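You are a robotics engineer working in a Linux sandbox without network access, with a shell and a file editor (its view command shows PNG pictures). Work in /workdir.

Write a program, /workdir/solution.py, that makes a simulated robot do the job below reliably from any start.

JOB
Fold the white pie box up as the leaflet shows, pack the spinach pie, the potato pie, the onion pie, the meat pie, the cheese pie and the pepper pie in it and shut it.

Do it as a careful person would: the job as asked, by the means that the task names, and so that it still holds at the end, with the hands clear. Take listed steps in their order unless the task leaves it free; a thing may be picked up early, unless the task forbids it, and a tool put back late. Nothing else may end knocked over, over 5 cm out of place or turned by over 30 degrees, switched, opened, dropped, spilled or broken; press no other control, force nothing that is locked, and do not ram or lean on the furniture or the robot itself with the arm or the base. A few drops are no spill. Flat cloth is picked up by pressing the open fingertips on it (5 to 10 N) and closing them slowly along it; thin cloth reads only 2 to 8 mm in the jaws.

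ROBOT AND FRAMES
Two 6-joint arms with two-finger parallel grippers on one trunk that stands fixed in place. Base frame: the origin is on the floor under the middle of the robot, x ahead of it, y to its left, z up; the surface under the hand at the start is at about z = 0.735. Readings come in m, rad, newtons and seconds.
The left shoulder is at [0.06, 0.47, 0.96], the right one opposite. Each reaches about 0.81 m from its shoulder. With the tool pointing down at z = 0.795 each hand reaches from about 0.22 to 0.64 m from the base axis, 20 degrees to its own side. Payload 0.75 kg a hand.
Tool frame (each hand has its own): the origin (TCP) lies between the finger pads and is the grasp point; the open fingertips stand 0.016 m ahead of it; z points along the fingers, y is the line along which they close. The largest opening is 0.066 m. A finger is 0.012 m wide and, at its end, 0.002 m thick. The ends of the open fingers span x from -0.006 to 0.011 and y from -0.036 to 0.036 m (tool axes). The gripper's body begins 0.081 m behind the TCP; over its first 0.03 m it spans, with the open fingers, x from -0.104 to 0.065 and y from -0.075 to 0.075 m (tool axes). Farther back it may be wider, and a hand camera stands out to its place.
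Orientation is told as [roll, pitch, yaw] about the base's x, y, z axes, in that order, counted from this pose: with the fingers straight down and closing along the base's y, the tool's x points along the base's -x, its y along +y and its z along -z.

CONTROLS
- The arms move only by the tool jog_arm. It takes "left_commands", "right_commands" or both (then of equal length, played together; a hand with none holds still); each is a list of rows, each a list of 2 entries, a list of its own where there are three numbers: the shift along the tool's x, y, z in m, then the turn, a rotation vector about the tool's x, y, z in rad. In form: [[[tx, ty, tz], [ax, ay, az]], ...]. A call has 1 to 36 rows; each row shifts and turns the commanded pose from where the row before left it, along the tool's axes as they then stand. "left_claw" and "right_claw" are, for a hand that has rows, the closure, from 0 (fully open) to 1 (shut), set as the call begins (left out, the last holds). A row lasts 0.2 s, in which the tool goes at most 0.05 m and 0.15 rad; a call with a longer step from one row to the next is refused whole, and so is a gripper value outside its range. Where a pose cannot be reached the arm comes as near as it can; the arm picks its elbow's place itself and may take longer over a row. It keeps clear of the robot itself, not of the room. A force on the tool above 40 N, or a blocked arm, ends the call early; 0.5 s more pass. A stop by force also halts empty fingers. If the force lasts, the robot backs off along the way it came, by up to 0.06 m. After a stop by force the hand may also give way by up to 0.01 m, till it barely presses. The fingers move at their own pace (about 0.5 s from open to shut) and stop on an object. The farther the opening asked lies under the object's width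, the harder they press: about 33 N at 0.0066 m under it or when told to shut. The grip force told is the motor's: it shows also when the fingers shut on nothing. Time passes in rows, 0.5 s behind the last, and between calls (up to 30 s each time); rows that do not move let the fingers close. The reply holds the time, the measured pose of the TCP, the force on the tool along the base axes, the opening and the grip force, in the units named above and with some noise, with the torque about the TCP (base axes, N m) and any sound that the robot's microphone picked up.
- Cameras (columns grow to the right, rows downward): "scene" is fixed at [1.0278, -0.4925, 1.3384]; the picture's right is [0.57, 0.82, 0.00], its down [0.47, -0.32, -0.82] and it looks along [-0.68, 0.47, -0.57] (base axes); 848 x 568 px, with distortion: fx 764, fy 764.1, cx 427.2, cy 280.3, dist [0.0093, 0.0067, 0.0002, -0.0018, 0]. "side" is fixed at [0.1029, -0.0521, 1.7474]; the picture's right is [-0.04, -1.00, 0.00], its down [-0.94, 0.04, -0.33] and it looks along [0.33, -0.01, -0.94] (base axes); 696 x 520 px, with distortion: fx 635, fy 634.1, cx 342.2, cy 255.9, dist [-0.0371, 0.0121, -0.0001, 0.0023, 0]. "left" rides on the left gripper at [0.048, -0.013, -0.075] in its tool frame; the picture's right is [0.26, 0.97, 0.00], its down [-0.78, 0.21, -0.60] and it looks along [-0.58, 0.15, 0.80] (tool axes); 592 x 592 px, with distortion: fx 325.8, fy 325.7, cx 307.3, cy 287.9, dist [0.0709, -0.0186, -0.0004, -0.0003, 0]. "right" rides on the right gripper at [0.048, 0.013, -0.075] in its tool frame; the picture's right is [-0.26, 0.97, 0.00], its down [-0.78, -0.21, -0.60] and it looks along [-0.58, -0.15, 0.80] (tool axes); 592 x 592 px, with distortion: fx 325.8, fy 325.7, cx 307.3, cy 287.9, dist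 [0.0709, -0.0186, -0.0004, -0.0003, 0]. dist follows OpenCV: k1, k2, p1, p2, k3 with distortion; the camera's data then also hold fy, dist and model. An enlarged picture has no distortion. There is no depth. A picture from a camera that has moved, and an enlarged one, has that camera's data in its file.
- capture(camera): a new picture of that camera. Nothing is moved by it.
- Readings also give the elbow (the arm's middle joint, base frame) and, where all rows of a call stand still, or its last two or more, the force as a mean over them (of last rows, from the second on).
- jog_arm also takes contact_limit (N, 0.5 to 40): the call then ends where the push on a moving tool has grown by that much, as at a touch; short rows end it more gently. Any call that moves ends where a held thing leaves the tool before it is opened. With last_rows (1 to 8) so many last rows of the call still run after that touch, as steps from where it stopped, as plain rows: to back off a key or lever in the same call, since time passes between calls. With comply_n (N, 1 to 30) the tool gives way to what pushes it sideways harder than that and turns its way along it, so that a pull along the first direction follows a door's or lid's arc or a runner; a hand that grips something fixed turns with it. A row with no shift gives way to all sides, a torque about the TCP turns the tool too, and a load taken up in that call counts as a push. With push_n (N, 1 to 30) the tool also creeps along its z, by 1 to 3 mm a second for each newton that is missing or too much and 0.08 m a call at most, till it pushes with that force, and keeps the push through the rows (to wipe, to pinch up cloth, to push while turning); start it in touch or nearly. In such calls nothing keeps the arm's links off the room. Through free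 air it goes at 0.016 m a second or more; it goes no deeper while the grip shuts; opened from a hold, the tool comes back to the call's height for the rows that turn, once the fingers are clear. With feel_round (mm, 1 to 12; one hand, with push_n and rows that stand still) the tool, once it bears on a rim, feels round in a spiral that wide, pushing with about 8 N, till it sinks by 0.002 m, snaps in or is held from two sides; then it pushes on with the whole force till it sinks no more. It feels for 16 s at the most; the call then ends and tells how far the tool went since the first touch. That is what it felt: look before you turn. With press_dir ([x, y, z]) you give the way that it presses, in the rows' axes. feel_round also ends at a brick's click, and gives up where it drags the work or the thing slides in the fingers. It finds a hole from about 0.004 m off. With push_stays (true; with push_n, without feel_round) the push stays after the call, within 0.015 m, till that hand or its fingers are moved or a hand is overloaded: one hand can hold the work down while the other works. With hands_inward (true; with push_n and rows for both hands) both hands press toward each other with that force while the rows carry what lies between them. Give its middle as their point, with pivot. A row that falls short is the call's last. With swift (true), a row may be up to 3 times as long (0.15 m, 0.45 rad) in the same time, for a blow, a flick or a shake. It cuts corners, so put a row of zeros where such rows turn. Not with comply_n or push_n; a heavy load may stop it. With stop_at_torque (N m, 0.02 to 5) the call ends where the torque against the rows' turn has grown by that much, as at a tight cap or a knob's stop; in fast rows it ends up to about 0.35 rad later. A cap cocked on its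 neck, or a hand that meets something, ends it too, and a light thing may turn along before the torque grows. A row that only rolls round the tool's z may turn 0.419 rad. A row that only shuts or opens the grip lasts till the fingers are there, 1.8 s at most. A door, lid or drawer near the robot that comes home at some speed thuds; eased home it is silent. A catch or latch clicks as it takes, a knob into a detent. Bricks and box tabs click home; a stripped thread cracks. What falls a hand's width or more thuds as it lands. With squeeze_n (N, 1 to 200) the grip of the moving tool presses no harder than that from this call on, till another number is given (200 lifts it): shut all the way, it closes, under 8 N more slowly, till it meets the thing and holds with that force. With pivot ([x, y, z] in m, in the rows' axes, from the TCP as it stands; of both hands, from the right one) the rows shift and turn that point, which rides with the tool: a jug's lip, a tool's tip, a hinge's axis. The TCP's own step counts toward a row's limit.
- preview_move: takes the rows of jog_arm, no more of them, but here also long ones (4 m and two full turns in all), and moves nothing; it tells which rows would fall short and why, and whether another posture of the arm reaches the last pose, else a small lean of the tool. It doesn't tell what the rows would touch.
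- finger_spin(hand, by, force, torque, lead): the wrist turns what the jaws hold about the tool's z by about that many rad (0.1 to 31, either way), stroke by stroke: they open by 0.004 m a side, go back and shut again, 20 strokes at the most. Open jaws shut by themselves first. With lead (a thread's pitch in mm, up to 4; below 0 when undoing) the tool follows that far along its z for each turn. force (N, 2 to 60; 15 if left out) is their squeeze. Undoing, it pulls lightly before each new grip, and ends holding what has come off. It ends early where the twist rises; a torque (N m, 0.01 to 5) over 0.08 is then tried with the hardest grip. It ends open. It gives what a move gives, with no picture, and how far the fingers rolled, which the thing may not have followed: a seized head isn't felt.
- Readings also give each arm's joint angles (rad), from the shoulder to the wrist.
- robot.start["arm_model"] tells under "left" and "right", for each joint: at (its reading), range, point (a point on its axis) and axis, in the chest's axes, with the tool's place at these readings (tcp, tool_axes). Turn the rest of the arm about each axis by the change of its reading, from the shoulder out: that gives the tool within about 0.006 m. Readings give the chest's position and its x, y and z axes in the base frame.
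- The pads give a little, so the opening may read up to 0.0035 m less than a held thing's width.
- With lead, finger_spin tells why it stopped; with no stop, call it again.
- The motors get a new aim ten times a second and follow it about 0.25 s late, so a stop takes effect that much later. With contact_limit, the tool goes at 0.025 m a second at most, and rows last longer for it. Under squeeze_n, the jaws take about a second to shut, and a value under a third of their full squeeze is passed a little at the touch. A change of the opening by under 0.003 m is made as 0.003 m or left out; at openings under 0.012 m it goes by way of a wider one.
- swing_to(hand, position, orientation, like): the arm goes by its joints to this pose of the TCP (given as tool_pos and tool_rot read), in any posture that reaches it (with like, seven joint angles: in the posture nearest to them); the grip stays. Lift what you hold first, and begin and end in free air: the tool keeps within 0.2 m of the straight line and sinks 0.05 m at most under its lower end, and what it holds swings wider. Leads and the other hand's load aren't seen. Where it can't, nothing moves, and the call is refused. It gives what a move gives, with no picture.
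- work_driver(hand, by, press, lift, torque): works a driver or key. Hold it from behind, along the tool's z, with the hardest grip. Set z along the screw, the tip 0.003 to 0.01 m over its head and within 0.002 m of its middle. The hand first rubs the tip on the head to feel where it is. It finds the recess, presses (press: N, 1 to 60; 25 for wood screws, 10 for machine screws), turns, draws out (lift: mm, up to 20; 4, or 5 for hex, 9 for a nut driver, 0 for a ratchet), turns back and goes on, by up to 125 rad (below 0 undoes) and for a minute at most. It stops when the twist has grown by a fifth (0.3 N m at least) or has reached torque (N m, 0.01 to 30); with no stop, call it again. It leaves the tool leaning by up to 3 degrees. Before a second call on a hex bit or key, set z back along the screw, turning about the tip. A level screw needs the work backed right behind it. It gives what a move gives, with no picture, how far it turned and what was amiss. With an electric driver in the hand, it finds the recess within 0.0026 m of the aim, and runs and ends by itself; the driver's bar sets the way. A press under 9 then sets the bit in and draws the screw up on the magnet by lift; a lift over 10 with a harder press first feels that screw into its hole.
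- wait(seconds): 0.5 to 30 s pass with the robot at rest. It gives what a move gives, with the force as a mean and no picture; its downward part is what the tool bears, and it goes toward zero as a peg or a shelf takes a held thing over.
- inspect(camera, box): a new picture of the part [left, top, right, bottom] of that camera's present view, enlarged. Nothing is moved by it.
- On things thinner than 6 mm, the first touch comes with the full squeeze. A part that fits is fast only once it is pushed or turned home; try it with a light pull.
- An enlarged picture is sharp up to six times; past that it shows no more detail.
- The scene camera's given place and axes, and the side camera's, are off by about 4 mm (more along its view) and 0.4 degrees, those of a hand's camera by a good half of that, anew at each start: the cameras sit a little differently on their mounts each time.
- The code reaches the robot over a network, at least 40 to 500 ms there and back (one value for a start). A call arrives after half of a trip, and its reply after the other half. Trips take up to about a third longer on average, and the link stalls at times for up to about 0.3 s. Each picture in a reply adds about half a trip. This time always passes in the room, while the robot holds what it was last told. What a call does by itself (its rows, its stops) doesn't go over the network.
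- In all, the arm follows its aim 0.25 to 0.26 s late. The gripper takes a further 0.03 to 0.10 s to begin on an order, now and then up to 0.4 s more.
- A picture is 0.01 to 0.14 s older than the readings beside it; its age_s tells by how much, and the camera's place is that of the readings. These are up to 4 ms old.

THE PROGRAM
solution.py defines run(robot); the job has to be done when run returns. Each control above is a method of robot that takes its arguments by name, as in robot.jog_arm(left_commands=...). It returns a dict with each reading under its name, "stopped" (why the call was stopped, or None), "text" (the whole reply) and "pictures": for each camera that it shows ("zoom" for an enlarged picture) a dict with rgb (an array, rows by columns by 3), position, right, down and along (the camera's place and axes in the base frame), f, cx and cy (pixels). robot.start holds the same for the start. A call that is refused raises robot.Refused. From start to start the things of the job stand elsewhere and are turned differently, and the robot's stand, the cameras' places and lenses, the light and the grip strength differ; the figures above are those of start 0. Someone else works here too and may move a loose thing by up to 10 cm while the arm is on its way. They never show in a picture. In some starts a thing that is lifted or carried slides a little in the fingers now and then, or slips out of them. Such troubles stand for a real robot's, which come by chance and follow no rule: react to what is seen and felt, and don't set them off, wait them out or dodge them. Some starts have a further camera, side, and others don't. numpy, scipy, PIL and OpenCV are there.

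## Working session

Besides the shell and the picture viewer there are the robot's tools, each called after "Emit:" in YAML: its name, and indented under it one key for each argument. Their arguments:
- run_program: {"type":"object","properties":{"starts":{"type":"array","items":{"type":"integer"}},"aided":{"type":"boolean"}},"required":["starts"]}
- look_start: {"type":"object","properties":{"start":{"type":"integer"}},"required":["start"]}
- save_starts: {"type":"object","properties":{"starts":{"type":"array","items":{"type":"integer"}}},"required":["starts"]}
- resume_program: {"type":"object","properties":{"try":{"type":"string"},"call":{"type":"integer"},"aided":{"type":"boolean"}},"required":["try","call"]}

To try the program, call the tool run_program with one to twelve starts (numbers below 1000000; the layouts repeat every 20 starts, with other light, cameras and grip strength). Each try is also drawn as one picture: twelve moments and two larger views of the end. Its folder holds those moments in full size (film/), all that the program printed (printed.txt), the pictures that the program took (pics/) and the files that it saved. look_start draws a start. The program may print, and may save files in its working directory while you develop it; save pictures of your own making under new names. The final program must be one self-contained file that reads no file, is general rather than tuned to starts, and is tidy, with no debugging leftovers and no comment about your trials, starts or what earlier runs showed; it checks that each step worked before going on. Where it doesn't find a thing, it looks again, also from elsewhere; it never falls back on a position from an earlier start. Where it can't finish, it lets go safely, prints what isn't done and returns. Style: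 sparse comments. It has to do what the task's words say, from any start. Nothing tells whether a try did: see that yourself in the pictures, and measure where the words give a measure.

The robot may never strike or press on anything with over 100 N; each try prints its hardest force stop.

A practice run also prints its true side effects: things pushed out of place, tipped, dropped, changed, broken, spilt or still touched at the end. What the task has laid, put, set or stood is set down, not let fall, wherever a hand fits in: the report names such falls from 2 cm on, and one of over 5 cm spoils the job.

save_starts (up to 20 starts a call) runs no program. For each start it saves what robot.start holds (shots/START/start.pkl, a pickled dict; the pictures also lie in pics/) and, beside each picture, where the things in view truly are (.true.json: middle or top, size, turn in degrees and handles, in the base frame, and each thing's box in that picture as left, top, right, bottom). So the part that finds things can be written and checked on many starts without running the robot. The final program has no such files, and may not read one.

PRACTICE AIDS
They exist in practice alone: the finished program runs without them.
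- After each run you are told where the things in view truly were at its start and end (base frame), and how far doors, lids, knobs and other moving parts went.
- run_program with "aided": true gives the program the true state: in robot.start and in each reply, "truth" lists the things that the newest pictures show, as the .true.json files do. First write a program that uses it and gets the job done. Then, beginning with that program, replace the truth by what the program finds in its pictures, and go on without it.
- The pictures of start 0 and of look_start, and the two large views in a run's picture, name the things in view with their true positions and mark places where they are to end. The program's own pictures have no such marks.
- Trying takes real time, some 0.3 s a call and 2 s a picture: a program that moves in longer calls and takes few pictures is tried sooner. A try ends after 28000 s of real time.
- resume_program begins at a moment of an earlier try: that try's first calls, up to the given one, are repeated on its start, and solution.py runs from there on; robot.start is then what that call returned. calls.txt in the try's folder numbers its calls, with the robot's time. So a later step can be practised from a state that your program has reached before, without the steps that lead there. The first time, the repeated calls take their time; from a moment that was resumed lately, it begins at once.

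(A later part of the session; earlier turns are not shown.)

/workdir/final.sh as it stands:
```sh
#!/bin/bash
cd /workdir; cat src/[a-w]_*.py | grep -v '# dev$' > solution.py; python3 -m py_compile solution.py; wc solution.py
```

Emit:
run_program:
  starts: [200,201,202,203,204,205,206,207,208,209,210,211]
  aided: true

```text
start 200: the program ran to its end; ended at 959 s after 569 calls; force stops 0; side effects: none; picture: runs/102_start200/film.png
truly, at the start (base frame, m): white pie box middle [0.386, 0.025, 0.736], turned -16.0 degrees; spinach pie middle [0.39, -0.237, 0.75], turned -92.0 degrees; white pie box inside top [0.387, 0.027, 0.738], turned -16.0 degrees; potato pie middle [0.469, -0.232, 0.75], turned -83.0 degrees; onion pie middle [0.549, -0.227, 0.75], turned -74.0 degrees; meat pie middle [0.398, -0.317, 0.75], turned -92.0 degrees; cheese pie middle [0.478, -0.312, 0.75], turned -83.0 degrees; pepper pie middle [0.558, -0.306, 0.75], turned -74.0 degrees; white pie box left front ear middle [0.245, -0.06, 0.736], turned to 0.0 degrees (shut 90.0, open 0.0); white pie box left side middle [0.277, 0.056, 0.736], turned to 0.0 degrees (shut 90.0, open 0.0); white pie box front wall middle [0.355, -0.089, 0.736], turned to -0.0 degrees (shut 90.0, open 0.0); white pie box wall top middle [0.348, -0.113, 0.736], turned to 0.0 degrees (shut 90.0, open 0.0); white pie box inner wall middle [0.341, -0.136, 0.736], turned to 0.0 degrees (shut 90.0, open 0.0); pierced wind cover middle [0.432, -0.455, 0.77], turned -90.0 degrees; bowl grommet middle [0.337, -0.45, 0.755], turned -90.0 degrees; white pie box left back ear middle [0.309, 0.169, 0.736], turned to 0.0 degrees (shut 90.0, open 0.0)
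truly, at the end (base frame, m): white pie box middle [0.385, -0.002, 0.736], turned 0.0 degrees; spinach pie middle [0.35, 0.049, 0.749], turned -88.0 degrees; white pie box inside top [0.385, 0.0, 0.738], turned 0.0 degrees; potato pie middle [0.422, 0.049, 0.749], turned -94.0 degrees; onion pie middle [0.344, -0.011, 0.749], turned -30.0 degrees; meat pie middle [0.419, -0.005, 0.749], turned -92.0 degrees; cheese pie middle [0.419, -0.061, 0.749], turned -92.0 degrees; pepper pie middle [0.349, -0.064, 0.749], turned -91.0 degrees; bowl grommet middle [0.337, -0.45, 0.755], turned -90.0 degrees; pierced wind cover middle [0.432, -0.455, 0.77], turned -90.0 degrees; baking tray middle [0.476, -0.272, 0.739], turned -86.0 degrees; brass shaft sleeve middle [0.332, -0.53, 0.775], turned -90.0 degrees; white pie box wall top middle [0.385, -0.095, 0.78], turned to 81.5 degrees (shut 90.0, open 0.0); white pie box left front ear middle [0.32, -0.095, 0.758], turned to 89.6 degrees (shut 90.0, open 0.0); white pie box front wall middle [0.385, -0.099, 0.758], turned to 89.4 degrees (shut 90.0, open 0.0); clay pipe bowl middle [0.412, -0.555, 0.772], turned -90.0 degrees
truly, parts that move: white pie box left front ear turns from 90 (shut) to 0 (open) degrees: 0 at the start, -9.5 to 150.3 on the way, 89.6 at the end; white pie box left side turns from 90 (shut) to 0 (open) degrees: 0 at the start, 0 to 140.6 on the way, 90.3 at the end; white pie box front wall turns from 90 (shut) to 0 (open) degrees: -0 at the start, -1.5 to 91.2 on the way, 89.4 at the end; white pie box wall top turns from 90 (shut) to 0 (open) degrees: 0 at the start, 0 to 97.7 on the way, 81.5 at the end; white pie box inner wall turns from 90 (shut) to 0 (open) degrees: 0 at the start, 0 to 110.7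 on the way, 97.5 at the end; white pie box left back ear turns from 90 (shut) to 0 (open) degrees: 0 at the start, -0.6 to 159.7 on the way, 92.1 at the end; white pie box back wall turns from 90 (shut) to 0 (open) degrees: -0 at the start, -3.1 to 90.7 on the way, 37.9 at the end; white pie box left lid wing turns from 90 (shut) to 0 (open) degrees: 0 at the start, 0 to 168.3 on the way, 94.3 at the end
DONE

start 201: the program ran to its end; ended at 920 s after 535 calls; force stops 0; side effects: none; picture: runs/102_start201/film.png
truly, at the start (base frame, m): white pie box middle [0.509, 0.02, 0.736], turned -10.0 degrees; spinach pie middle [0.378, -0.237, 0.75], turned -109.0 degrees; white pie box inside top [0.509, 0.021, 0.738], turned -10.0 degrees; potato pie middle [0.455, -0.256, 0.75], turned -100.0 degrees; onion pie middle [0.533, -0.275, 0.75], turned -91.0 degrees; meat pie middle [0.362, -0.316, 0.75], turned -109.0 degrees; cheese pie middle [0.44, -0.335, 0.75], turned -100.0 degrees; pepper pie middle [0.518, -0.353, 0.75], turned -91.0 degrees; white pie box left front ear middle [0.377, -0.08, 0.736], turned to -0.0 degrees (shut 90.0, open 0.0); white pie box left side middle [0.397, 0.039, 0.736], turned to 0.0 degrees (shut 90.0, open 0.0); white pie box left back ear middle [0.417, 0.154, 0.736], turned to 0.0 degrees (shut 90.0, open 0.0); white pie box front wall middle [0.489, -0.097, 0.736], turned to -0.0 degrees (shut 90.0, open 0.0); white pie box wall top middle [0.485, -0.122, 0.736], turned to 0.0 degrees (shut 90.0, open 0.0); white pie box inner wall middle [0.481, -0.146, 0.736], turned to 0.0 degrees (shut 90.0, open 0.0); pierced wind cover middle [0.432, -0.505, 0.77], turned -90.0 degrees; bowl grommet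 middle [0.337, -0.5, 0.755], turned -90.0 degrees
truly, at the end (base frame, m): white pie box middle [0.384, -0.007, 0.736], turned -1.0 degrees; spinach pie middle [0.349, 0.048, 0.749], turned -90.0 degrees; white pie box inside top [0.384, -0.005, 0.738], turned -1.0 degrees; potato pie middle [0.422, 0.048, 0.749], turned -91.0 degrees; onion pie middle [0.342, -0.013, 0.749], turned -32.0 degrees; meat pie middle [0.419, -0.005, 0.749], turned -90.0 degrees; cheese pie middle [0.419, -0.061, 0.749], turned -91.0 degrees; pepper pie middle [0.348, -0.066, 0.749], turned -92.0 degrees; baking tray middle [0.449, -0.296, 0.739], turned -103.0 degrees; bowl grommet middle [0.337, -0.5, 0.755], turned -90.0 degrees; pierced wind cover middle [0.432, -0.505, 0.77], turned -90.0 degrees; white pie box wall top middle [0.383, -0.1, 0.78], turned to 80.0 degrees (shut 90.0, open 0.0); white pie box left front ear middle [0.319, -0.1, 0.758], turned to 89.5 degrees (shut 90.0, open 0.0); white pie box front wall middle [0.383, -0.103, 0.758], turned to 89.4 degrees (shut 90.0, open 0.0); white pie box inner wall middle [0.383, -0.096, 0.76], turned to 98.9 degrees (shut 90.0, open 0.0); white pie box lid flap middle [0.383, -0.093, 0.756], turned to 88.0 degrees (shut 90.0, open 0.0)
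truly, parts that move: white pie box left front ear turns from 90 (shut) to 0 (open) degrees: -0 at the start, -9.4 to 148.5 on the way, 89.5 at the end; white pie box left side turns from 90 (shut) to 0 (open) degrees: 0 at the start, 0 to 140.5 on the way, 89.5 at the end; white pie box left back ear turns from 90 (shut) to 0 (open) degrees: 0 at the start, -0.5 to 163.1 on the way, 94.7 at the end; white pie box front wall turns from 90 (shut) to 0 (open) degrees: -0 at the start, -0.5 to 91.2 on the way, 89.4 at the end; white pie box wall top turns from 90 (shut) to 0 (open) degrees: 0 at the start, 0 to 97.5 on the way, 80 at the end; white pie box inner wall turns from 90 (shut) to 0 (open) degrees: 0 at the start, 0 to 110.4 on the way, 98.9 at the end; white pie box back wall turns from 90 (shut) to 0 (open) degrees: -0 at the start, -4 to 90.8 on the way, 38.3 at the end; white pie box left lid wing turns from 90 (shut) to 0 (open) degrees: 0 at the start, 0 to 168 on the way, 94.4 at the end
DONE

start 202: the program ran to its end; ended at 977 s after 580 calls; force stops 0; side effects: none; picture: runs/102_start202/film.png
truly, at the start (base frame, m): white pie box middle [0.42, 0.02, 0.736], turned 21.0 degrees; spinach pie middle [0.378, -0.236, 0.75], turned -100.0 degrees; white pie box inside top [0.42, 0.022, 0.738], turned 21.0 degrees; potato pie middle [0.458, -0.241, 0.75], turned -91.0 degrees; onion pie middle [0.538, -0.247, 0.75], turned -82.0 degrees; meat pie middle [0.376, -0.316, 0.75], turned -100.0 degrees; cheese pie middle [0.456, -0.321, 0.75], turned -91.0 degrees; pepper pie middle [0.536, -0.327, 0.75], turned -82.0 degrees; white pie box left side middle [0.314, -0.02, 0.736], turned to 0.0 degrees (shut 90.0,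 open 0.0); white pie box left back ear middle [0.273, 0.09, 0.736], turned to 0.0 degrees (shut 90.0, open 0.0); white pie box left front ear middle [0.358, -0.132, 0.736], turned to 0.0 degrees (shut 90.0, open 0.0); white pie box back wall middle [0.378, 0.131, 0.736], turned to -0.0 degrees (shut 90.0, open 0.0); pierced wind cover middle [0.432, -0.455, 0.77], turned -90.0 degrees; white pie box front wall middle [0.462, -0.09, 0.736], turned to -0.0 degrees (shut 90.0, open 0.0); white pie box wall top middle [0.471, -0.114, 0.736], turned to 0.0 degrees (shut 90.0, open 0.0); bowl grommet middle [0.337, -0.45, 0.755], turned -90.0 degrees
truly, at the end (base frame, m): white pie box middle [0.387, -0.011, 0.736], turned -1.0 degrees; spinach pie middle [0.352, 0.043, 0.749], turned -91.0 degrees; white pie box inside top [0.387, -0.009, 0.738], turned -1.0 degrees; potato pie middle [0.422, 0.045, 0.749], turned -92.0 degrees; onion pie middle [0.351, -0.012, 0.749], turned -93.0 degrees; meat pie middle [0.423, -0.014, 0.749], turned -91.0 degrees; cheese pie middle [0.419, -0.066, 0.749], turned -92.0 degrees; pepper pie middle [0.351, -0.069, 0.749], turned -92.0 degrees; bowl grommet middle [0.337, -0.45, 0.755], turned -90.0 degrees; pierced wind cover middle [0.432, -0.455, 0.77], turned -90.0 degrees; baking tray middle [0.459, -0.282, 0.739], turned -94.0 degrees; brass shaft sleeve middle [0.332, -0.53, 0.775], turned -90.0 degrees; white pie box wall top middle [0.385, -0.105, 0.78], turned to 80.2 degrees (shut 90.0, open 0.0); white pie box left front ear middle [0.32, -0.103, 0.758], turned to 89.5 degrees (shut 90.0, open 0.0); white pie box front wall middle [0.385, -0.108, 0.758], turned to 89.4 degrees (shut 90.0, open 0.0); clay pipe bowl middle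 [0.412, -0.555, 0.772], turned -90.0 degrees
truly, parts that move: white pie box left side turns from 90 (shut) to 0 (open) degrees: 0 at the start, 0 to 140.2 on the way, 89.5 at the end; white pie box left back ear turns from 90 (shut) to 0 (open) degrees: 0 at the start, -0.5 to 157.1 on the way, 91.4 at the end; white pie box left front ear turns from 90 (shut) to 0 (open) degrees: 0 at the start, -8.8 to 147.3 on the way, 89.5 at the end; white pie box back wall turns from 90 (shut) to 0 (open) degrees: -0 at the start, -2.9 to 90.6 on the way, 88.3 at the end; white pie box front wall turns from 90 (shut) to 0 (open) degrees: -0 at the start, -2.2 to 91.3 on the way, 89.4 at the end; white pie box wall top turns from 90 (shut) to 0 (open) degrees: 0 at the start, 0 to 92.5 on the way, 80.2 at the end; white pie box left lid wing turns from 90 (shut) to 0 (open) degrees: 0 at the start, 0 to 169.3 on the way, 95.1 at the end; white pie box lid turns from 90 (shut) to 0 (open) degrees: 0 at the start, -3.1 to 94.8 on the way, 94.7 at the end
DONE

start 203: the program ran to its end; ended at 985 s after 577 calls; force stops 0; side effects: none; picture: runs/102_start203/film.png
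truly, at the start (base frame, m): white pie box middle [0.424, 0.06, 0.736], turned -7.0 degrees; spinach pie middle [0.469, -0.24, 0.75], turned -82.0 degrees; white pie box inside top [0.424, 0.061, 0.738], turned -7.0 degrees; potato pie middle [0.546, -0.22, 0.75], turned -73.0 degrees; onion pie middle [0.624, -0.201, 0.75], turned -64.0 degrees; meat pie middle [0.492, -0.317, 0.75], turned -82.0 degrees; cheese pie middle [0.57, -0.297, 0.75], turned -73.0 degrees; pepper pie middle [0.647, -0.277, 0.75], turned -64.0 degrees; white pie box left side middle [0.312, 0.074, 0.736], turned to 0.0 degrees (shut 90.0, open 0.0); white pie box left front ear middle [0.297, -0.045, 0.736], turned to -0.0 degrees (shut 90.0, open 0.0); bowl grommet middle [0.337, -0.45, 0.755], turned -90.0 degrees; white pie box left back ear middle [0.327, 0.191, 0.736], turned to 0.0 degrees (shut 90.0, open 0.0); white pie box front wall middle [0.409, -0.058, 0.736], turned to -0.0 degrees (shut 90.0, open 0.0); pierced wind cover middle [0.432, -0.455, 0.77], turned -90.0 degrees; white pie box back wall middle [0.439, 0.177, 0.736], turned to -0.0 degrees (shut 90.0, open 0.0); brass shaft sleeve middle [0.332, -0.53, 0.775], turned -90.0 degrees
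truly, at the end (base frame, m): white pie box middle [0.398, -0.009, 0.736], turned 0.0 degrees; spinach pie middle [0.357, 0.041, 0.749], turned -32.0 degrees; white pie box inside top [0.398, -0.007, 0.738], turned 0.0 degrees; potato pie middle [0.433, 0.044, 0.749], turned -93.0 degrees; onion pie middle [0.354, -0.016, 0.749], turned -28.0 degrees; meat pie middle [0.431, -0.011, 0.749], turned -92.0 degrees; cheese pie middle [0.429, -0.064, 0.749], turned -2.0 degrees; pepper pie middle [0.361, -0.067, 0.749], turned -2.0 degrees; bowl grommet middle [0.337, -0.45, 0.755], turned -90.0 degrees; pierced wind cover middle [0.432, -0.455, 0.77], turned -90.0 degrees; brass shaft sleeve middle [0.332, -0.53, 0.775], turned -90.0 degrees; white pie box wall top middle [0.397, -0.102, 0.78], turned to 79.3 degrees (shut 90.0, open 0.0); white pie box left front ear middle [0.333, -0.102, 0.757], turned to 89.6 degrees (shut 90.0, open 0.0); clay pipe bowl middle [0.412, -0.555, 0.772], turned -90.0 degrees; white pie box front wall middle [0.397, -0.105, 0.758], turned to 89.4 degrees (shut 90.0, open 0.0); white pie box inner wall middle [0.397, -0.098, 0.76], turned to 99.5 degrees (shut 90.0, open 0.0)
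truly, parts that move: white pie box left side turns from 90 (shut) to 0 (open) degrees: 0 at the start, 0 to 141.1 on the way, 91.7 at the end; white pie box left front ear turns from 90 (shut) to 0 (open) degrees: -0 at the start, -10.7 to 150.5 on the way, 89.6 at the end; white pie box left back ear turns from 90 (shut) to 0 (open) degrees: 0 at the start, -0.5 to 165 on the way, 94.3 at the end; white pie box front wall turns from 90 (shut) to 0 (open) degrees: -0 at the start, -0 to 91.4 on the way, 89.4 at the end; white pie box back wall turns from 90 (shut) to 0 (open) degrees: -0 at the start, -2.5 to 90.7 on the way, 38.4 at the end; white pie box wall top turns from 90 (shut) to 0 (open) degrees: 0 at the start, 0 to 86 on the way, 79.3 at the end; white pie box left lid wing turns from 90 (shut) to 0 (open) degrees: 0 at the start, 0 to 169.9 on the way, 95 at the end; white pie box lid turns from 90 (shut) to 0 (open) degrees: 0 at the start, -3.1 to 93.1 on the way, 93.1 at the end
DONE

start 204: the program ran to its end; ended at 1130 s after 584 calls; force stops 0; side effects: none; picture: runs/102_start204/film.png
truly, at the start (base frame, m): white pie box middle [0.408, 0.109, 0.736], turned 39.0 degrees; spinach pie middle [0.372, -0.209, 0.75], turned -109.0 degrees; white pie box inside top [0.407, 0.11, 0.738], turned 39.0 degrees; potato pie middle [0.45, -0.227, 0.75], turned -100.0 degrees; onion pie middle [0.528, -0.246, 0.75], turned -91.0 degrees; meat pie middle [0.357, -0.288, 0.75], turned -109.0 degrees; cheese pie middle [0.435, -0.306, 0.75], turned -100.0 degrees; pepper pie middle [0.513, -0.324, 0.75], turned -91.0 degrees; baking tray middle [0.444, -0.267, 0.739], turned -103.0 degrees; white pie box left side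 middle [0.32, 0.038, 0.736], turned to 0.0 degrees (shut 90.0, open 0.0); white pie box left front ear middle [0.396, -0.055, 0.736], turned to 0.0 degrees (shut 90.0, open 0.0); bowl grommet middle [0.337, -0.45, 0.755], turned -90.0 degrees; pierced wind cover middle [0.432, -0.455, 0.77], turned -90.0 degrees; white pie box left back ear middle [0.247, 0.13, 0.736], turned to 0.0 degrees (shut 90.0, open 0.0); white pie box front wall middle [0.482, 0.017, 0.736], turned to -0.0 degrees (shut 90.0, open 0.0); white pie box wall top middle [0.498, -0.003, 0.736], turned to -0.0 degrees (shut 90.0, open 0.0)
truly, at the end (base frame, m): white pie box middle [0.387, -0.003, 0.736], turned 1.0 degrees; spinach pie middle [0.353, 0.05, 0.749], turned -89.0 degrees; white pie box inside top [0.387, -0.002, 0.738], turned 1.0 degrees; potato pie middle [0.425, 0.053, 0.749], turned -92.0 degrees; onion pie middle [0.35, -0.006, 0.749], turned -91.0 degrees; meat pie middle [0.422, -0.005, 0.749], turned -89.0 degrees; cheese pie middle [0.422, -0.061, 0.749], turned -89.0 degrees; pepper pie middle [0.355, -0.059, 0.749], turned -91.0 degrees; bowl grommet middle [0.337, -0.45, 0.755], turned -90.0 degrees; baking tray middle [0.444, -0.267, 0.739], turned -103.0 degrees; pierced wind cover middle [0.432, -0.455, 0.77], turned -90.0 degrees; brass shaft sleeve middle [0.332, -0.53, 0.775], turned -90.0 degrees; white pie box wall top middle [0.388, -0.097, 0.78], turned to 79.4 degrees (shut 90.0, open 0.0); white pie box left front ear middle [0.323, -0.098, 0.758], turned to 89.5 degrees (shut 90.0, open 0.0); white pie box front wall middle [0.388, -0.1, 0.758], turned to 89.4 degrees (shut 90.0, open 0.0); clay pipe bowl middle [0.412, -0.555, 0.772], turned -90.0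 degrees
truly, parts that move: white pie box left side turns from 90 (shut) to 0 (open) degrees: 0 at the start, 0 to 139.5 on the way, 89.5 at the end; white pie box left front ear turns from 90 (shut) to 0 (open) degrees: 0 at the start, -7.3 to 149.9 on the way, 89.5 at the end; white pie box left back ear turns from 90 (shut) to 0 (open) degrees: 0 at the start, -0.7 to 158.7 on the way, 90.7 at the end; white pie box front wall turns from 90 (shut) to 0 (open) degrees: -0 at the start, -3.2 to 91.5 on the way, 89.4 at the end; white pie box wall top turns from 90 (shut) to 0 (open) degrees: -0 at the start, -0 to 81.2 on the way, 79.4 at the end; white pie box back wall turns from 90 (shut) to 0 (open) degrees: -0 at the start, -2.6 to 90.3 on the way, 87.1 at the end; white pie box lid turns from 90 (shut) to 0 (open) degrees: 0 at the start, -3.1 to 94.9 on the way, 94.8 at the end; white pie box left lid wing turns from 90 (shut) to 0 (open) degrees: 0 at the start, 0 to 172 on the way, 98.4 at the end
DONE

start 205: the program ran to its end; ended at 1051 s after 544 calls; force stops 0; side effects: none; picture: runs/102_start205/film.png
truly, at the start (base frame, m): white pie box middle [0.354, -0.029, 0.736], turned -10.0 degrees; spinach pie middle [0.272, -0.287, 0.75], turned -95.0 degrees; white pie box inside top [0.354, -0.027, 0.738], turned -10.0 degrees; potato pie middle [0.352, -0.286, 0.75], turned -86.0 degrees; onion pie middle [0.432, -0.285, 0.75], turned -77.0 degrees; meat pie middle [0.277, -0.367, 0.75], turned -95.0 degrees; cheese pie middle [0.357, -0.366, 0.75], turned -86.0 degrees; pepper pie middle [0.437, -0.365, 0.75], turned -77.0 degrees; white pie box left side middle [0.243, -0.009, 0.736], turned to 0.0 degrees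 (shut 90.0, open 0.0); white pie box left front ear middle [0.222, -0.127, 0.736], turned to 0.0 degrees (shut 90.0, open 0.0); pierced wind cover middle [0.382, -0.505, 0.77], turned -90.0 degrees; white pie box front wall middle [0.333, -0.145, 0.736], turned to -0.0 degrees (shut 90.0, open 0.0); white pie box left back ear middle [0.264, 0.107, 0.736], turned to 0.0 degrees (shut 90.0, open 0.0); baking tray middle [0.356, -0.326, 0.739], turned -89.0 degrees; white pie box back wall middle [0.375, 0.087, 0.736], turned to -0.0 degrees (shut 90.0, open 0.0); white pie box wall top middle [0.329, -0.17, 0.736], turned to 0.0 degrees (shut 90.0, open 0.0)
truly, at the end (base frame, m): white pie box middle [0.387, -0.01, 0.736], turned -1.0 degrees; spinach pie middle [0.348, 0.045, 0.749], turned -152.0 degrees; white pie box inside top [0.387, -0.009, 0.738], turned -1.0 degrees; potato pie middle [0.424, 0.04, 0.749], turned -97.0 degrees; onion pie middle [0.346, -0.016, 0.749], turned -33.0 degrees; meat pie middle [0.422, -0.016, 0.749], turned -91.0 degrees; cheese pie middle [0.419, -0.067, 0.749], turned -92.0 degrees; pepper pie middle [0.351, -0.07, 0.749], turned -2.0 degrees; baking tray middle [0.356, -0.326, 0.739], turned -89.0 degrees; pierced wind cover middle [0.382, -0.505, 0.77], turned -90.0 degrees; bowl grommet middle [0.287, -0.5, 0.755], turned -90.0 degrees; white pie box wall top middle [0.385, -0.104, 0.78], turned to 81.2 degrees (shut 90.0, open 0.0); white pie box left front ear middle [0.321, -0.103, 0.758], turned to 89.5 degrees (shut 90.0, open 0.0); white pie box front wall middle [0.385, -0.107, 0.758], turned to 89.4 degrees (shut 90.0, open 0.0); white pie box lid flap middle [0.386, -0.096, 0.765], turned to 87.5 degrees (shut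 90.0, open 0.0); white pie box inner wall middle [0.385, -0.1, 0.759], turned to 97.8 degrees (shut 90.0, open 0.0)
truly, parts that move: white pie box left side turns from 90 (shut) to 0 (open) degrees: 0 at the start, 0 to 140.8 on the way, 89.5 at the end; white pie box left front ear turns from 90 (shut) to 0 (open) degrees: 0 at the start, -10.1 to 147.1 on the way, 89.5 at the end; white pie box front wall turns from 90 (shut) to 0 (open) degrees: -0 at the start, -1.9 to 91.3 on the way, 89.4 at the end; white pie box left back ear turns from 90 (shut) to 0 (open) degrees: 0 at the start, -0.6 to 158.5 on the way, 92.3 at the end; white pie box back wall turns from 90 (shut) to 0 (open) degrees: -0 at the start, -5.1 to 90.7 on the way, 38.4 at the end; white pie box wall top turns from 90 (shut) to 0 (open) degrees: 0 at the start, 0 to 97.4 on the way, 81.2 at the end; white pie box inner wall turns from 90 (shut) to 0 (open) degrees: 0 at the start, 0 to 109.7 on the way, 97.8 at the end; white pie box lid turns from 90 (shut) to 0 (open) degrees: 0 at the start, -3.3 to 91.9 on the way, 91.9 at the end
DONE

start 206: the program ran to its end; ended at 1274 s after 608 calls; force stops 0; side effects: none; picture: runs/102_start206/film.png
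truly, at the start (base frame, m): white pie box middle [0.432, 0.098, 0.736], turned 1.0 degrees; spinach pie middle [0.329, -0.208, 0.75], turned -93.0 degrees; white pie box inside top [0.432, 0.1, 0.738], turned 1.0 degrees; potato pie middle [0.409, -0.205, 0.75], turned -84.0 degrees; onion pie middle [0.489, -0.201, 0.75], turned -75.0 degrees; meat pie middle [0.336, -0.288, 0.75], turned -93.0 degrees; cheese pie middle [0.416, -0.284, 0.75], turned -84.0 degrees; pepper pie middle [0.496, -0.28, 0.75], turned -75.0 degrees; pierced wind cover middle [0.382, -0.405, 0.77], turned -90.0 degrees; bowl grommet middle [0.287, -0.4, 0.755], turned -90.0 degrees; brass shaft sleeve middle [0.282, -0.48, 0.775], turned -90.0 degrees; clay pipe bowl middle [0.362, -0.505, 0.772], turned -90.0 degrees; baking tray middle [0.414, -0.244, 0.739], turned -87.0 degrees; white pie box left front ear middle [0.321, -0.024, 0.736], turned to 0.0 degrees (shut 90.0, open 0.0); white pie box left side middle [0.319, 0.097, 0.736], turned to 0.0 degrees (shut 90.0, open 0.0); white pie box front wall middle [0.434, -0.02, 0.736], turned to -0.0 degrees (shut 90.0, open 0.0)
truly, at the end (base frame, m): white pie box middle [0.387, -0.01, 0.736], turned -1.0 degrees; white pie box inside top [0.387, -0.008, 0.738], turned -1.0 degrees; pierced wind cover middle [0.382, -0.405, 0.77], turned -90.0 degrees; bowl grommet middle [0.287, -0.4, 0.755], turned -90.0 degrees; brass shaft sleeve middle [0.282, -0.48, 0.775], turned -90.0 degrees; baking tray middle [0.414, -0.244, 0.739], turned -87.0 degrees; clay pipe bowl middle [0.362, -0.505, 0.772], turned -90.0 degrees; white pie box wall top middle [0.384, -0.103, 0.78], turned to 81.0 degrees (shut 90.0, open 0.0); white pie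 box front wall middle [0.384, -0.106, 0.758], turned to 89.4 degrees (shut 90.0, open 0.0); white pie box inner wall middle [0.385, -0.099, 0.759], turned to 97.9 degrees (shut 90.0, open 0.0); glazed shaft bead middle [0.297, -0.565, 0.762], turned -90.0 degrees; ash plate middle [0.492, -0.485, 0.751], turned -90.0 degrees; white pie box lid flap middle [0.385, -0.095, 0.756], turned to 84.8 degrees (shut 90.0, open 0.0); white pie box left back ear middle [0.322, 0.086, 0.758], turned to 89.4 degrees (shut 90.0, open 0.0); white pie box back wall middle [0.389, 0.088, 0.758], turned to 87.2 degrees (shut 90.0, open 0.0); white pie box lid middle [0.387, -0.002, 0.776], turned to 94.8 degrees (shut 90.0, open 0.0)
truly, parts that move: white pie box left front ear turns from 90 (shut) to 0 (open) degrees: 0 at the start, -9.5 to 150.1 on the way, 89.5 at the end; white pie box left side turns from 90 (shut) to 0 (open) degrees: 0 at the start, 0 to 140.5 on the way, 89.5 at the end; white pie box front wall turns from 90 (shut) to 0 (open) degrees: -0 at the start, -1.1 to 91.2 on the way, 89.4 at the end; white pie box left back ear turns from 90 (shut) to 0 (open) degrees: 0 at the start, -0.6 to 160.4 on the way, 89.4 at the end; white pie box back wall turns from 90 (shut) to 0 (open) degrees: -0 at the start, -4.1 to 90.7 on the way, 87.2 at the end; white pie box left lid wing turns from 90 (shut) to 0 (open) degrees: 0 at the start, 0 to 166 on the way, 95.1 at the end; white pie box lid turns from 90 (shut) to 0 (open) degrees: 0 at the start, -2.9 to 94.9 on the way, 94.8 at the end; white pie box right back ear turns from 90 (shut) to 0 (open) degrees: 0 at the start, -0.8 to 165.4 on the way, 89.3 at the end
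DONE

start 207: the program ran to its end; ended at 1147 s after 585 calls; force stops 0; side effects: none; picture: runs/102_start207/film.png
truly, at the start (base frame, m): white pie box middle [0.439, 0.042, 0.736], turned 3.0 degrees; spinach pie middle [0.48, -0.206, 0.75], turned -96.0 degrees; white pie box inside top [0.438, 0.044, 0.738], turned 3.0 degrees; potato pie middle [0.56, -0.206, 0.75], turned -87.0 degrees; onion pie middle [0.64, -0.207, 0.75], turned -78.0 degrees; meat pie middle [0.484, -0.286, 0.75], turned -96.0 degrees; cheese pie middle [0.564, -0.286, 0.75], turned -87.0 degrees; pepper pie middle [0.644, -0.286, 0.75], turned -78.0 degrees; pierced wind cover middle [0.482, -0.405, 0.77], turned -90.0 degrees; bowl grommet middle [0.387, -0.4, 0.755], turned -90.0 degrees; brass shaft sleeve middle [0.382, -0.48, 0.775], turned -90.0 degrees; clay pipe bowl middle [0.462, -0.505, 0.772], turned -90.0 degrees; white pie box left side middle [0.326, 0.036, 0.736], turned to 0.0 degrees (shut 90.0, open 0.0); white pie box left back ear middle [0.319, 0.153, 0.736], turned to 0.0 degrees (shut 90.0, open 0.0); glazed shaft bead middle [0.397, -0.565, 0.762], turned -90.0 degrees; baking tray middle [0.564, -0.246, 0.739], turned -90.0 degrees
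truly, at the end (base frame, m): white pie box middle [0.399, -0.011, 0.736], turned -1.0 degrees; spinach pie middle [0.364, 0.044, 0.749], turned -93.0 degrees; white pie box inside top [0.399, -0.01, 0.738], turned -1.0 degrees; potato pie middle [0.435, 0.044, 0.749], turned -93.0 degrees; onion pie middle [0.358, -0.016, 0.749], turned -29.0 degrees; meat pie middle [0.432, -0.015, 0.749], turned -92.0 degrees; cheese pie middle [0.43, -0.067, 0.749], turned -93.0 degrees; pepper pie middle [0.365, -0.068, 0.749], turned -4.0 degrees; bowl grommet middle [0.387, -0.4, 0.755], turned -90.0 degrees; brass shaft sleeve middle [0.382, -0.48, 0.775], turned -90.0 degrees; pierced wind cover middle [0.482, -0.405, 0.77], turned -90.0 degrees; clay pipe bowl middle [0.462, -0.505, 0.772], turned -90.0 degrees; white pie box wall top middle [0.397, -0.105, 0.78], turned to 78.4 degrees (shut 90.0, open 0.0); white pie box left front ear middle [0.332, -0.104, 0.758], turned to 89.6 degrees (shut 90.0, open 0.0); white pie box front wall middle [0.397, -0.108, 0.758], turned to 89.5 degrees (shut 90.0, open 0.0); white pie box inner wall middle [0.397, -0.101, 0.76], turned to 100.5 degrees (shut 90.0, open 0.0)
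truly, parts that move: white pie box left side turns from 90 (shut) to 0 (open) degrees: 0 at the start, 0 to 140.2 on the way, 90.2 at the end; white pie box left back ear turns from 90 (shut) to 0 (open) degrees: 0 at the start, -0.5 to 164 on the way, 95.8 at the end; white pie box back wall turns from 90 (shut) to 0 (open) degrees: -0 at the start, -3.1 to 90.8 on the way, 38.5 at the end; white pie box left front ear turns from 90 (shut) to 0 (open) degrees: -0 at the start, -8.8 to 147.6 on the way, 89.6 at the end; white pie box front wall turns from 90 (shut) to 0 (open) degrees: -0 at the start, -3.8 to 91.4 on the way, 89.5 at the end; white pie box lid turns from 90 (shut) to 0 (open) degrees: 0 at the start, -3.1 to 93.6 on the way, 93.6 at the end; white pie box right back ear turns from 90 (shut) to 0 (open) degrees: 0 at the start, -0.9 to 165.9 on the way, 95.3 at the end; white pie box left lid wing turns from 90 (shut) to 0 (open) degrees: 0 at the start, 0 to 166.2 on the way, 94.2 at the end
DONE

start 208: the program ran to its end; ended at 1013 s after 564 calls; force stops 0; side effects: none; picture: runs/102_start208/film.png
truly, at the start (base frame, m): white pie box middle [0.461, 0.099, 0.736], turned -17.0 degrees; spinach pie middle [0.37, -0.204, 0.75], turned -95.0 degrees; white pie box inside top [0.461, 0.101, 0.738], turned -17.0 degrees; potato pie middle [0.45, -0.204, 0.75], turned -86.0 degrees; onion pie middle [0.53, -0.204, 0.75], turned -77.0 degrees; meat pie middle [0.374, -0.285, 0.75], turned -95.0 degrees; cheese pie middle [0.454, -0.284, 0.75], turned -86.0 degrees; pepper pie middle [0.534, -0.283, 0.75], turned -77.0 degrees; white pie box left front ear middle [0.318, 0.016, 0.736], turned to 0.0 degrees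 (shut 90.0, open 0.0); white pie box left side middle [0.352, 0.132, 0.736], turned to 0.0 degrees (shut 90.0, open 0.0); white pie box front wall middle [0.427, -0.014, 0.736], turned to -0.0 degrees (shut 90.0, open 0.0); white pie box wall top middle [0.419, -0.038, 0.736], turned to 0.0 degrees (shut 90.0, open 0.0); white pie box inner wall middle [0.412, -0.061, 0.736], turned to 0.0 degrees (shut 90.0, open 0.0); baking tray middle [0.453, -0.244, 0.739], turned -89.0 degrees; bowl grommet middle [0.387, -0.4, 0.755], turned -90.0 degrees; white pie box left back ear middle [0.386, 0.244, 0.736], turned to 0.0 degrees (shut 90.0, open 0.0)
truly, at the end (base frame, m): white pie box middle [0.382, -0.006, 0.736], turned 1.0 degrees; spinach pie middle [0.345, 0.044, 0.749], turned -91.0 degrees; white pie box inside top [0.382, -0.004, 0.738], turned 1.0 degrees; potato pie middle [0.417, 0.049, 0.749], turned -91.0 degrees; onion pie middle [0.345, -0.011, 0.749], turned -89.0 degrees; meat pie middle [0.417, -0.002, 0.749], turned -89.0 degrees; cheese pie middle [0.419, -0.061, 0.749], turned -90.0 degrees; pepper pie middle [0.348, -0.066, 0.749], turned -88.0 degrees; bowl grommet middle [0.387, -0.4, 0.755], turned -90.0 degrees; brass shaft sleeve middle [0.382, -0.48, 0.775], turned -90.0 degrees; pierced wind cover middle [0.482, -0.405, 0.77], turned -90.0 degrees; baking tray middle [0.454, -0.244, 0.739], turned -89.0 degrees; clay pipe bowl middle [0.462, -0.505, 0.772], turned -90.0 degrees; white pie box wall top middle [0.383, -0.1, 0.78], turned to 80.4 degrees (shut 90.0, open 0.0); white pie box left front ear middle [0.319, -0.1, 0.757], turned to 89.6 degrees (shut 90.0, open 0.0); white pie box front wall middle [0.383, -0.103, 0.758],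 turned to 89.4 degrees (shut 90.0, open 0.0)
truly, parts that move: white pie box left front ear turns from 90 (shut) to 0 (open) degrees: 0 at the start, -9.4 to 148.1 on the way, 89.6 at the end; white pie box left side turns from 90 (shut) to 0 (open) degrees: 0 at the start, 0 to 140.5 on the way, 91.1 at the end; white pie box front wall turns from 90 (shut) to 0 (open) degrees: -0 at the start, -0 to 91.5 on the way, 89.4 at the end; white pie box wall top turns from 90 (shut) to 0 (open) degrees: 0 at the start, -1.2 to 86 on the way, 80.4 at the end; white pie box inner wall turns from 90 (shut) to 0 (open) degrees: 0 at the start, 0 to 110.8 on the way, 98.5 at the end; white pie box left back ear turns from 90 (shut) to 0 (open) degrees: 0 at the start, -0.6 to 160.1 on the way, 93.1 at the end; white pie box back wall turns from 90 (shut) to 0 (open) degrees: -0 at the start, -2.5 to 90.7 on the way, 38.2 at the end; white pie box left lid wing turns from 90 (shut) to 0 (open) degrees: 0 at the start, 0 to 169.6 on the way, 96.2 at the end
DONE

start 209: the program ran to its end; ended at 1029 s after 562 calls; force stops 0; side effects: none; picture: runs/102_start209/film.png
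truly, at the start (base frame, m): white pie box middle [0.405, 0.06, 0.736], turned 19.0 degrees; spinach pie middle [0.469, -0.222, 0.75], turned -107.0 degrees; white pie box inside top [0.404, 0.062, 0.738], turned 19.0 degrees; potato pie middle [0.547, -0.238, 0.75], turned -98.0 degrees; onion pie middle [0.626, -0.253, 0.75], turned -89.0 degrees; meat pie middle [0.457, -0.302, 0.75], turned -107.0 degrees; cheese pie middle [0.535, -0.317, 0.75], turned -98.0 degrees; pepper pie middle [0.614, -0.332, 0.75], turned -89.0 degrees; pierced wind cover middle [0.432, -0.455, 0.77], turned -90.0 degrees; bowl grommet middle [0.337, -0.45, 0.755], turned -90.0 degrees; baking tray middle [0.543, -0.278, 0.739], turned -101.0 degrees; white pie box left side middle [0.297, 0.023, 0.736], turned to 0.0 degrees (shut 90.0, open 0.0); brass shaft sleeve middle [0.332, -0.53, 0.775], turned -90.0 degrees; white pie box left back ear middle [0.26, 0.135, 0.736], turned to 0.0 degrees (shut 90.0, open 0.0); clay pipe bowl middle [0.412, -0.555, 0.772], turned -90.0 degrees; white pie box left front ear middle [0.336, -0.09, 0.736], turned to 0.0 degrees (shut 90.0, open 0.0)
truly, at the end (base frame, m): white pie box middle [0.393, 0.0, 0.736], turned 0.0 degrees; spinach pie middle [0.357, 0.054, 0.749], turned -92.0 degrees; white pie box inside top [0.393, 0.002, 0.738], turned 0.0 degrees; potato pie middle [0.431, 0.054, 0.749], turned -94.0 degrees; onion pie middle [0.351, -0.007, 0.749], turned -34.0 degrees; meat pie middle [0.428, -0.003, 0.749], turned -93.0 degrees; cheese pie middle [0.427, -0.056, 0.749], turned -90.0 degrees; pepper pie middle [0.355, -0.06, 0.749], turned -92.0 degrees; bowl grommet middle [0.337, -0.45, 0.755], turned -90.0 degrees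; pierced wind cover middle [0.432, -0.455, 0.77], turned -90.0 degrees; brass shaft sleeve middle [0.332, -0.53, 0.775], turned -90.0 degrees; white pie box wall top middle [0.392, -0.094, 0.78], turned to 80.8 degrees (shut 90.0, open 0.0); clay pipe bowl middle [0.412, -0.555, 0.772], turned -90.0 degrees; white pie box left front ear middle [0.328, -0.093, 0.758], turned to 89.6 degrees (shut 90.0, open 0.0); white pie box front wall middle [0.392, -0.097, 0.758], turned to 89.4 degrees (shut 90.0, open 0.0); baking tray middle [0.543, -0.278, 0.739], turned -101.0 degrees
truly, parts that move: white pie box left side turns from 90 (shut) to 0 (open) degrees: 0 at the start, 0 to 141.1 on the way, 90.8 at the end; white pie box left back ear turns from 90 (shut) to 0 (open) degrees: 0 at the start, -0.6 to 161.1 on the way, 93.7 at the end; white pie box left front ear turns from 90 (shut) to 0 (open) degrees: 0 at the start, -10.5 to 147.8 on the way, 89.6 at the end; white pie box back wall turns from 90 (shut) to 0 (open) degrees: -0 at the start, -2.8 to 90.7 on the way, 38.3 at the end; white pie box front wall turns from 90 (shut) to 0 (open) degrees: -0 at the start, -0.6 to 91.3 on the way, 89.4 at the end; white pie box left lid wing turns from 90 (shut) to 0 (open) degrees: 0 at the start, 0 to 166.7 on the way, 94.7 at the end; white pie box right back ear turns from 90 (shut) to 0 (open) degrees: 0 at the start, -0.9 to 164.8 on the way, 93.1 at the end; white pie box lid turns from 90 (shut) to 0 (open) degrees: 0 at the start, -3.2 to 93.3 on the way, 93.3 at the end
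DONE

start 210: the program ran to its end; ended at 989 s after 584 calls; force stops 0; side effects: none; picture: runs/102_start210/film.png
truly, at the start (base frame, m): white pie box middle [0.447, 0.036, 0.736], turned 16.0 degrees; spinach pie middle [0.331, -0.232, 0.75], turned -101.0 degrees; white pie box inside top [0.447, 0.038, 0.738], turned 16.0 degrees; potato pie middle [0.411, -0.239, 0.75], turned -92.0 degrees; onion pie middle [0.491, -0.246, 0.75], turned -83.0 degrees; meat pie middle [0.328, -0.312, 0.75], turned -101.0 degrees; cheese pie middle [0.408, -0.319, 0.75], turned -92.0 degrees; pepper pie middle [0.488, -0.325, 0.75], turned -83.0 degrees; white pie box left side middle [0.339, 0.004, 0.736], turned to 0.0 degrees (shut 90.0, open 0.0); white pie box left front ear middle [0.373, -0.111, 0.736], turned to -0.0 degrees (shut 90.0, open 0.0); white pie box left back ear middle [0.306, 0.117, 0.736], turned to 0.0 degrees (shut 90.0, open 0.0); white pie box front wall middle [0.481, -0.077, 0.736], turned to -0.0 degrees (shut 90.0, open 0.0); white pie box wall top middle [0.488, -0.101, 0.736], turned to 0.0 degrees (shut 90.0, open 0.0); white pie box back wall middle [0.414, 0.149, 0.736], turned to -0.0 degrees (shut 90.0, open 0.0); white pie box inner wall middle [0.495, -0.125, 0.736], turned to 0.0 degrees (shut 90.0, open 0.0); baking tray middle [0.411, -0.279, 0.739], turned -95.0 degrees
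truly, at the end (base frame, m): white pie box middle [0.381, -0.01, 0.736], turned -2.0 degrees; spinach pie middle [0.351, 0.047, 0.749], turned -94.0 degrees; white pie box inside top [0.381, -0.009, 0.738], turned -2.0 degrees; potato pie middle [0.422, 0.041, 0.749], turned -100.0 degrees; onion pie middle [0.346, -0.015, 0.749], turned -95.0 degrees; meat pie middle [0.417, -0.013, 0.749], turned -92.0 degrees; cheese pie middle [0.416, -0.069, 0.749], turned -93.0 degrees; pepper pie middle [0.346, -0.07, 0.749], turned -4.0 degrees; bowl grommet middle [0.337, -0.45, 0.755], turned -90.0 degrees; baking tray middle [0.411, -0.279, 0.739], turned -95.0 degrees; pierced wind cover middle [0.432, -0.455, 0.77], turned -90.0 degrees; brass shaft sleeve middle [0.332, -0.53, 0.775], turned -90.0 degrees; white pie box wall top middle [0.378, -0.104, 0.78], turned to 81.3 degrees (shut 90.0, open 0.0); white pie box left front ear middle [0.314, -0.102, 0.758], turned to 89.5 degrees (shut 90.0, open 0.0); white pie box front wall middle [0.378, -0.107, 0.758], turned to 89.4 degrees (shut 90.0, open 0.0); clay pipe bowl middle [0.412, -0.555, 0.772], turned -90.0 degrees
truly, parts that move: white pie box left side turns from 90 (shut) to 0 (open) degrees: 0 at the start, 0 to 140.4 on the way, 89.5 at the end; white pie box left front ear turns from 90 (shut) to 0 (open) degrees: -0 at the start, -9.2 to 148 on the way, 89.5 at the end; white pie box left back ear turns from 90 (shut) to 0 (open) degrees: 0 at the start, -1.5 to 160.3 on the way, 93 at the end; white pie box front wall turns from 90 (shut) to 0 (open) degrees: -0 at the start, -0 to 91.3 on the way, 89.4 at the end; white pie box wall top turns from 90 (shut) to 0 (open) degrees: 0 at the start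, 0 to 97 on the way, 81.3 at the end; white pie box back wall turns from 90 (shut) to 0 (open) degrees: -0 at the start, -3.9 to 90.7 on the way, 38.6 at the end; white pie box inner wall turns from 90 (shut) to 0 (open) degrees: 0 at the start, 0 to 110.1 on the way, 97.7 at the end; white pie box left lid wing turns from 90 (shut) to 0 (open) degrees: 0 at the start, 0 to 167.4 on the way, 92.2 at the end
DONE

start 211: the program ran to its end; ended at 967 s after 558 calls; force stops 0; side effects: none; picture: runs/102_start211/film.png
truly, at the start (base frame, m): white pie box middle [0.386, 0.034, 0.736], turned -20.0 degrees; spinach pie middle [0.457, -0.249, 0.75], turned -94.0 degrees; white pie box inside top [0.386, 0.036, 0.738], turned -20.0 degrees; potato pie middle [0.537, -0.247, 0.75], turned -85.0 degrees; onion pie middle [0.617, -0.245, 0.75], turned -76.0 degrees; meat pie middle [0.463, -0.33, 0.75], turned -94.0 degrees; cheese pie middle [0.543, -0.327, 0.75], turned -85.0 degrees; pepper pie middle [0.623, -0.325, 0.75], turned -76.0 degrees; white pie box left side middle [0.279, 0.072, 0.736], turned to 0.0 degrees (shut 90.0, open 0.0); white pie box left front ear middle [0.239, -0.041, 0.736], turned to -0.0 degrees (shut 90.0, open 0.0); pierced wind cover middle [0.382, -0.455, 0.77], turned -90.0 degrees; white pie box front wall middle [0.346, -0.077, 0.736], turned to -0.0 degrees (shut 90.0, open 0.0); white pie box left back ear middle [0.319, 0.183, 0.736], turned to 0.0 degrees (shut 90.0, open 0.0); white pie box wall top middle [0.337, -0.101, 0.736], turned to 0.0 degrees (shut 90.0, open 0.0); white pie box inner wall middle [0.329, -0.124, 0.736], turned to 0.0 degrees (shut 90.0, open 0.0); white pie box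 back wall middle [0.425, 0.145, 0.736], turned to -0.0 degrees (shut 90.0, open 0.0)
truly, at the end (base frame, m): white pie box middle [0.398, -0.005, 0.736], turned 0.0 degrees; spinach pie middle [0.36, 0.047, 0.749], turned -90.0 degrees; white pie box inside top [0.398, -0.004, 0.738], turned 0.0 degrees; potato pie middle [0.432, 0.047, 0.749], turned -96.0 degrees; onion pie middle [0.356, -0.015, 0.749], turned -26.0 degrees; meat pie middle [0.433, -0.007, 0.749], turned -89.0 degrees; cheese pie middle [0.431, -0.061, 0.749], turned -90.0 degrees; pepper pie middle [0.362, -0.064, 0.749], turned -92.0 degrees; pierced wind cover middle [0.382, -0.455, 0.77], turned -90.0 degrees; bowl grommet middle [0.287, -0.45, 0.755], turned -90.0 degrees; brass shaft sleeve middle [0.282, -0.53, 0.775], turned -90.0 degrees; clay pipe bowl middle [0.362, -0.555, 0.772], turned -90.0 degrees; white pie box wall top middle [0.398, -0.099, 0.78], turned to 80.0 degrees (shut 90.0, open 0.0); baking tray middle [0.542, -0.287, 0.739], turned -88.0 degrees; white pie box left front ear middle [0.334, -0.099, 0.758], turned to 89.5 degrees (shut 90.0, open 0.0); white pie box front wall middle [0.398, -0.102, 0.758], turned to 89.4 degrees (shut 90.0, open 0.0)
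truly, parts that move: white pie box left side turns from 90 (shut) to 0 (open) degrees: 0 at the start, 0 to 140.1 on the way, 89.4 at the end; white pie box left front ear turns from 90 (shut) to 0 (open) degrees: -0 at the start, -8.4 to 149.3 on the way, 89.5 at the end; white pie box front wall turns from 90 (shut) to 0 (open) degrees: -0 at the start, -1.4 to 91.6 on the way, 89.4 at the end; white pie box left back ear turns from 90 (shut) to 0 (open) degrees: 0 at the start, -0.6 to 159 on the way, 92.4 at the end; white pie box wall top turns from 90 (shut) to 0 (open) degrees: 0 at the start, 0 to 82.1 on the way, 80 at the end; white pie box inner wall turns from 90 (shut) to 0 (open) degrees: 0 at the start, -0.3 to 120.1 on the way, 98.9 at the end; white pie box back wall turns from 90 (shut) to 0 (open) degrees: -0 at the start, -3.4 to 90.7 on the way, 38.2 at the end; white pie box right side turns from 90 (shut) to 0 (open) degrees: 0 at the start, 0 to 139.1 on the way, 88.7 at the end
DONE
```

```bash
cd /workdir; cp -r src src_102; for d in runs/102_start*; do echo "$(basename $d) T:$(grep -h TROUBLE $d/log.txt | cut -c9-60 | tr '\n' ';') S:$(grep -c STOPPED $d/log.txt) hook:$(grep -h '^hook' $d/log.txt | awk '{printf "%s ", $2*1000}') order:$(grep -h '^pies.*close' $d/log.txt | awk '{print substr($6,1,3)}' | uniq | tr '\n' ' ')"; done
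```

```text
102_start200 T:a pie is not where it was; S:0 hook:13.9 16.9  order:spi pot oni mea spi mea che pep 
102_start201 T: S:0 hook:15.6  order:spi pot oni mea che pep 
102_start202 T:the lid does not stay down; S:0 hook:16.8  order:spi pot oni mea che pep 
102_start203 T:the pie slipped out of the right hand; S:1 hook:16.1  order:spi pot oni mea che pep 
102_start204 T:the lid does not stay down; S:0 hook:15.2  order:spi pot oni mea che pep 
102_start205 T: S:0 hook:15.2  order:spi pot oni mea che pep 
102_start206 T:a pie is not where it was;the lid does not stay down; S:0 hook:14.8  order:spi pot oni mea spi mea che pep 
102_start207 T:a pie is not where it was; S:0 hook:13.9 17.1  order:spi pot oni mea che pep 
102_start208 T: S:0 hook:15.6  order:spi pot oni mea che pep 
102_start209 T: S:1 hook:16.2  order:spi pot oni mea che pep 
102_start210 T:a pie is not where it was; S:0 hook:16.1  order:spi pot spi pot oni mea che pep 
102_start211 T: S:0 hook:14.6  order:spi pot oni mea che pep 
```

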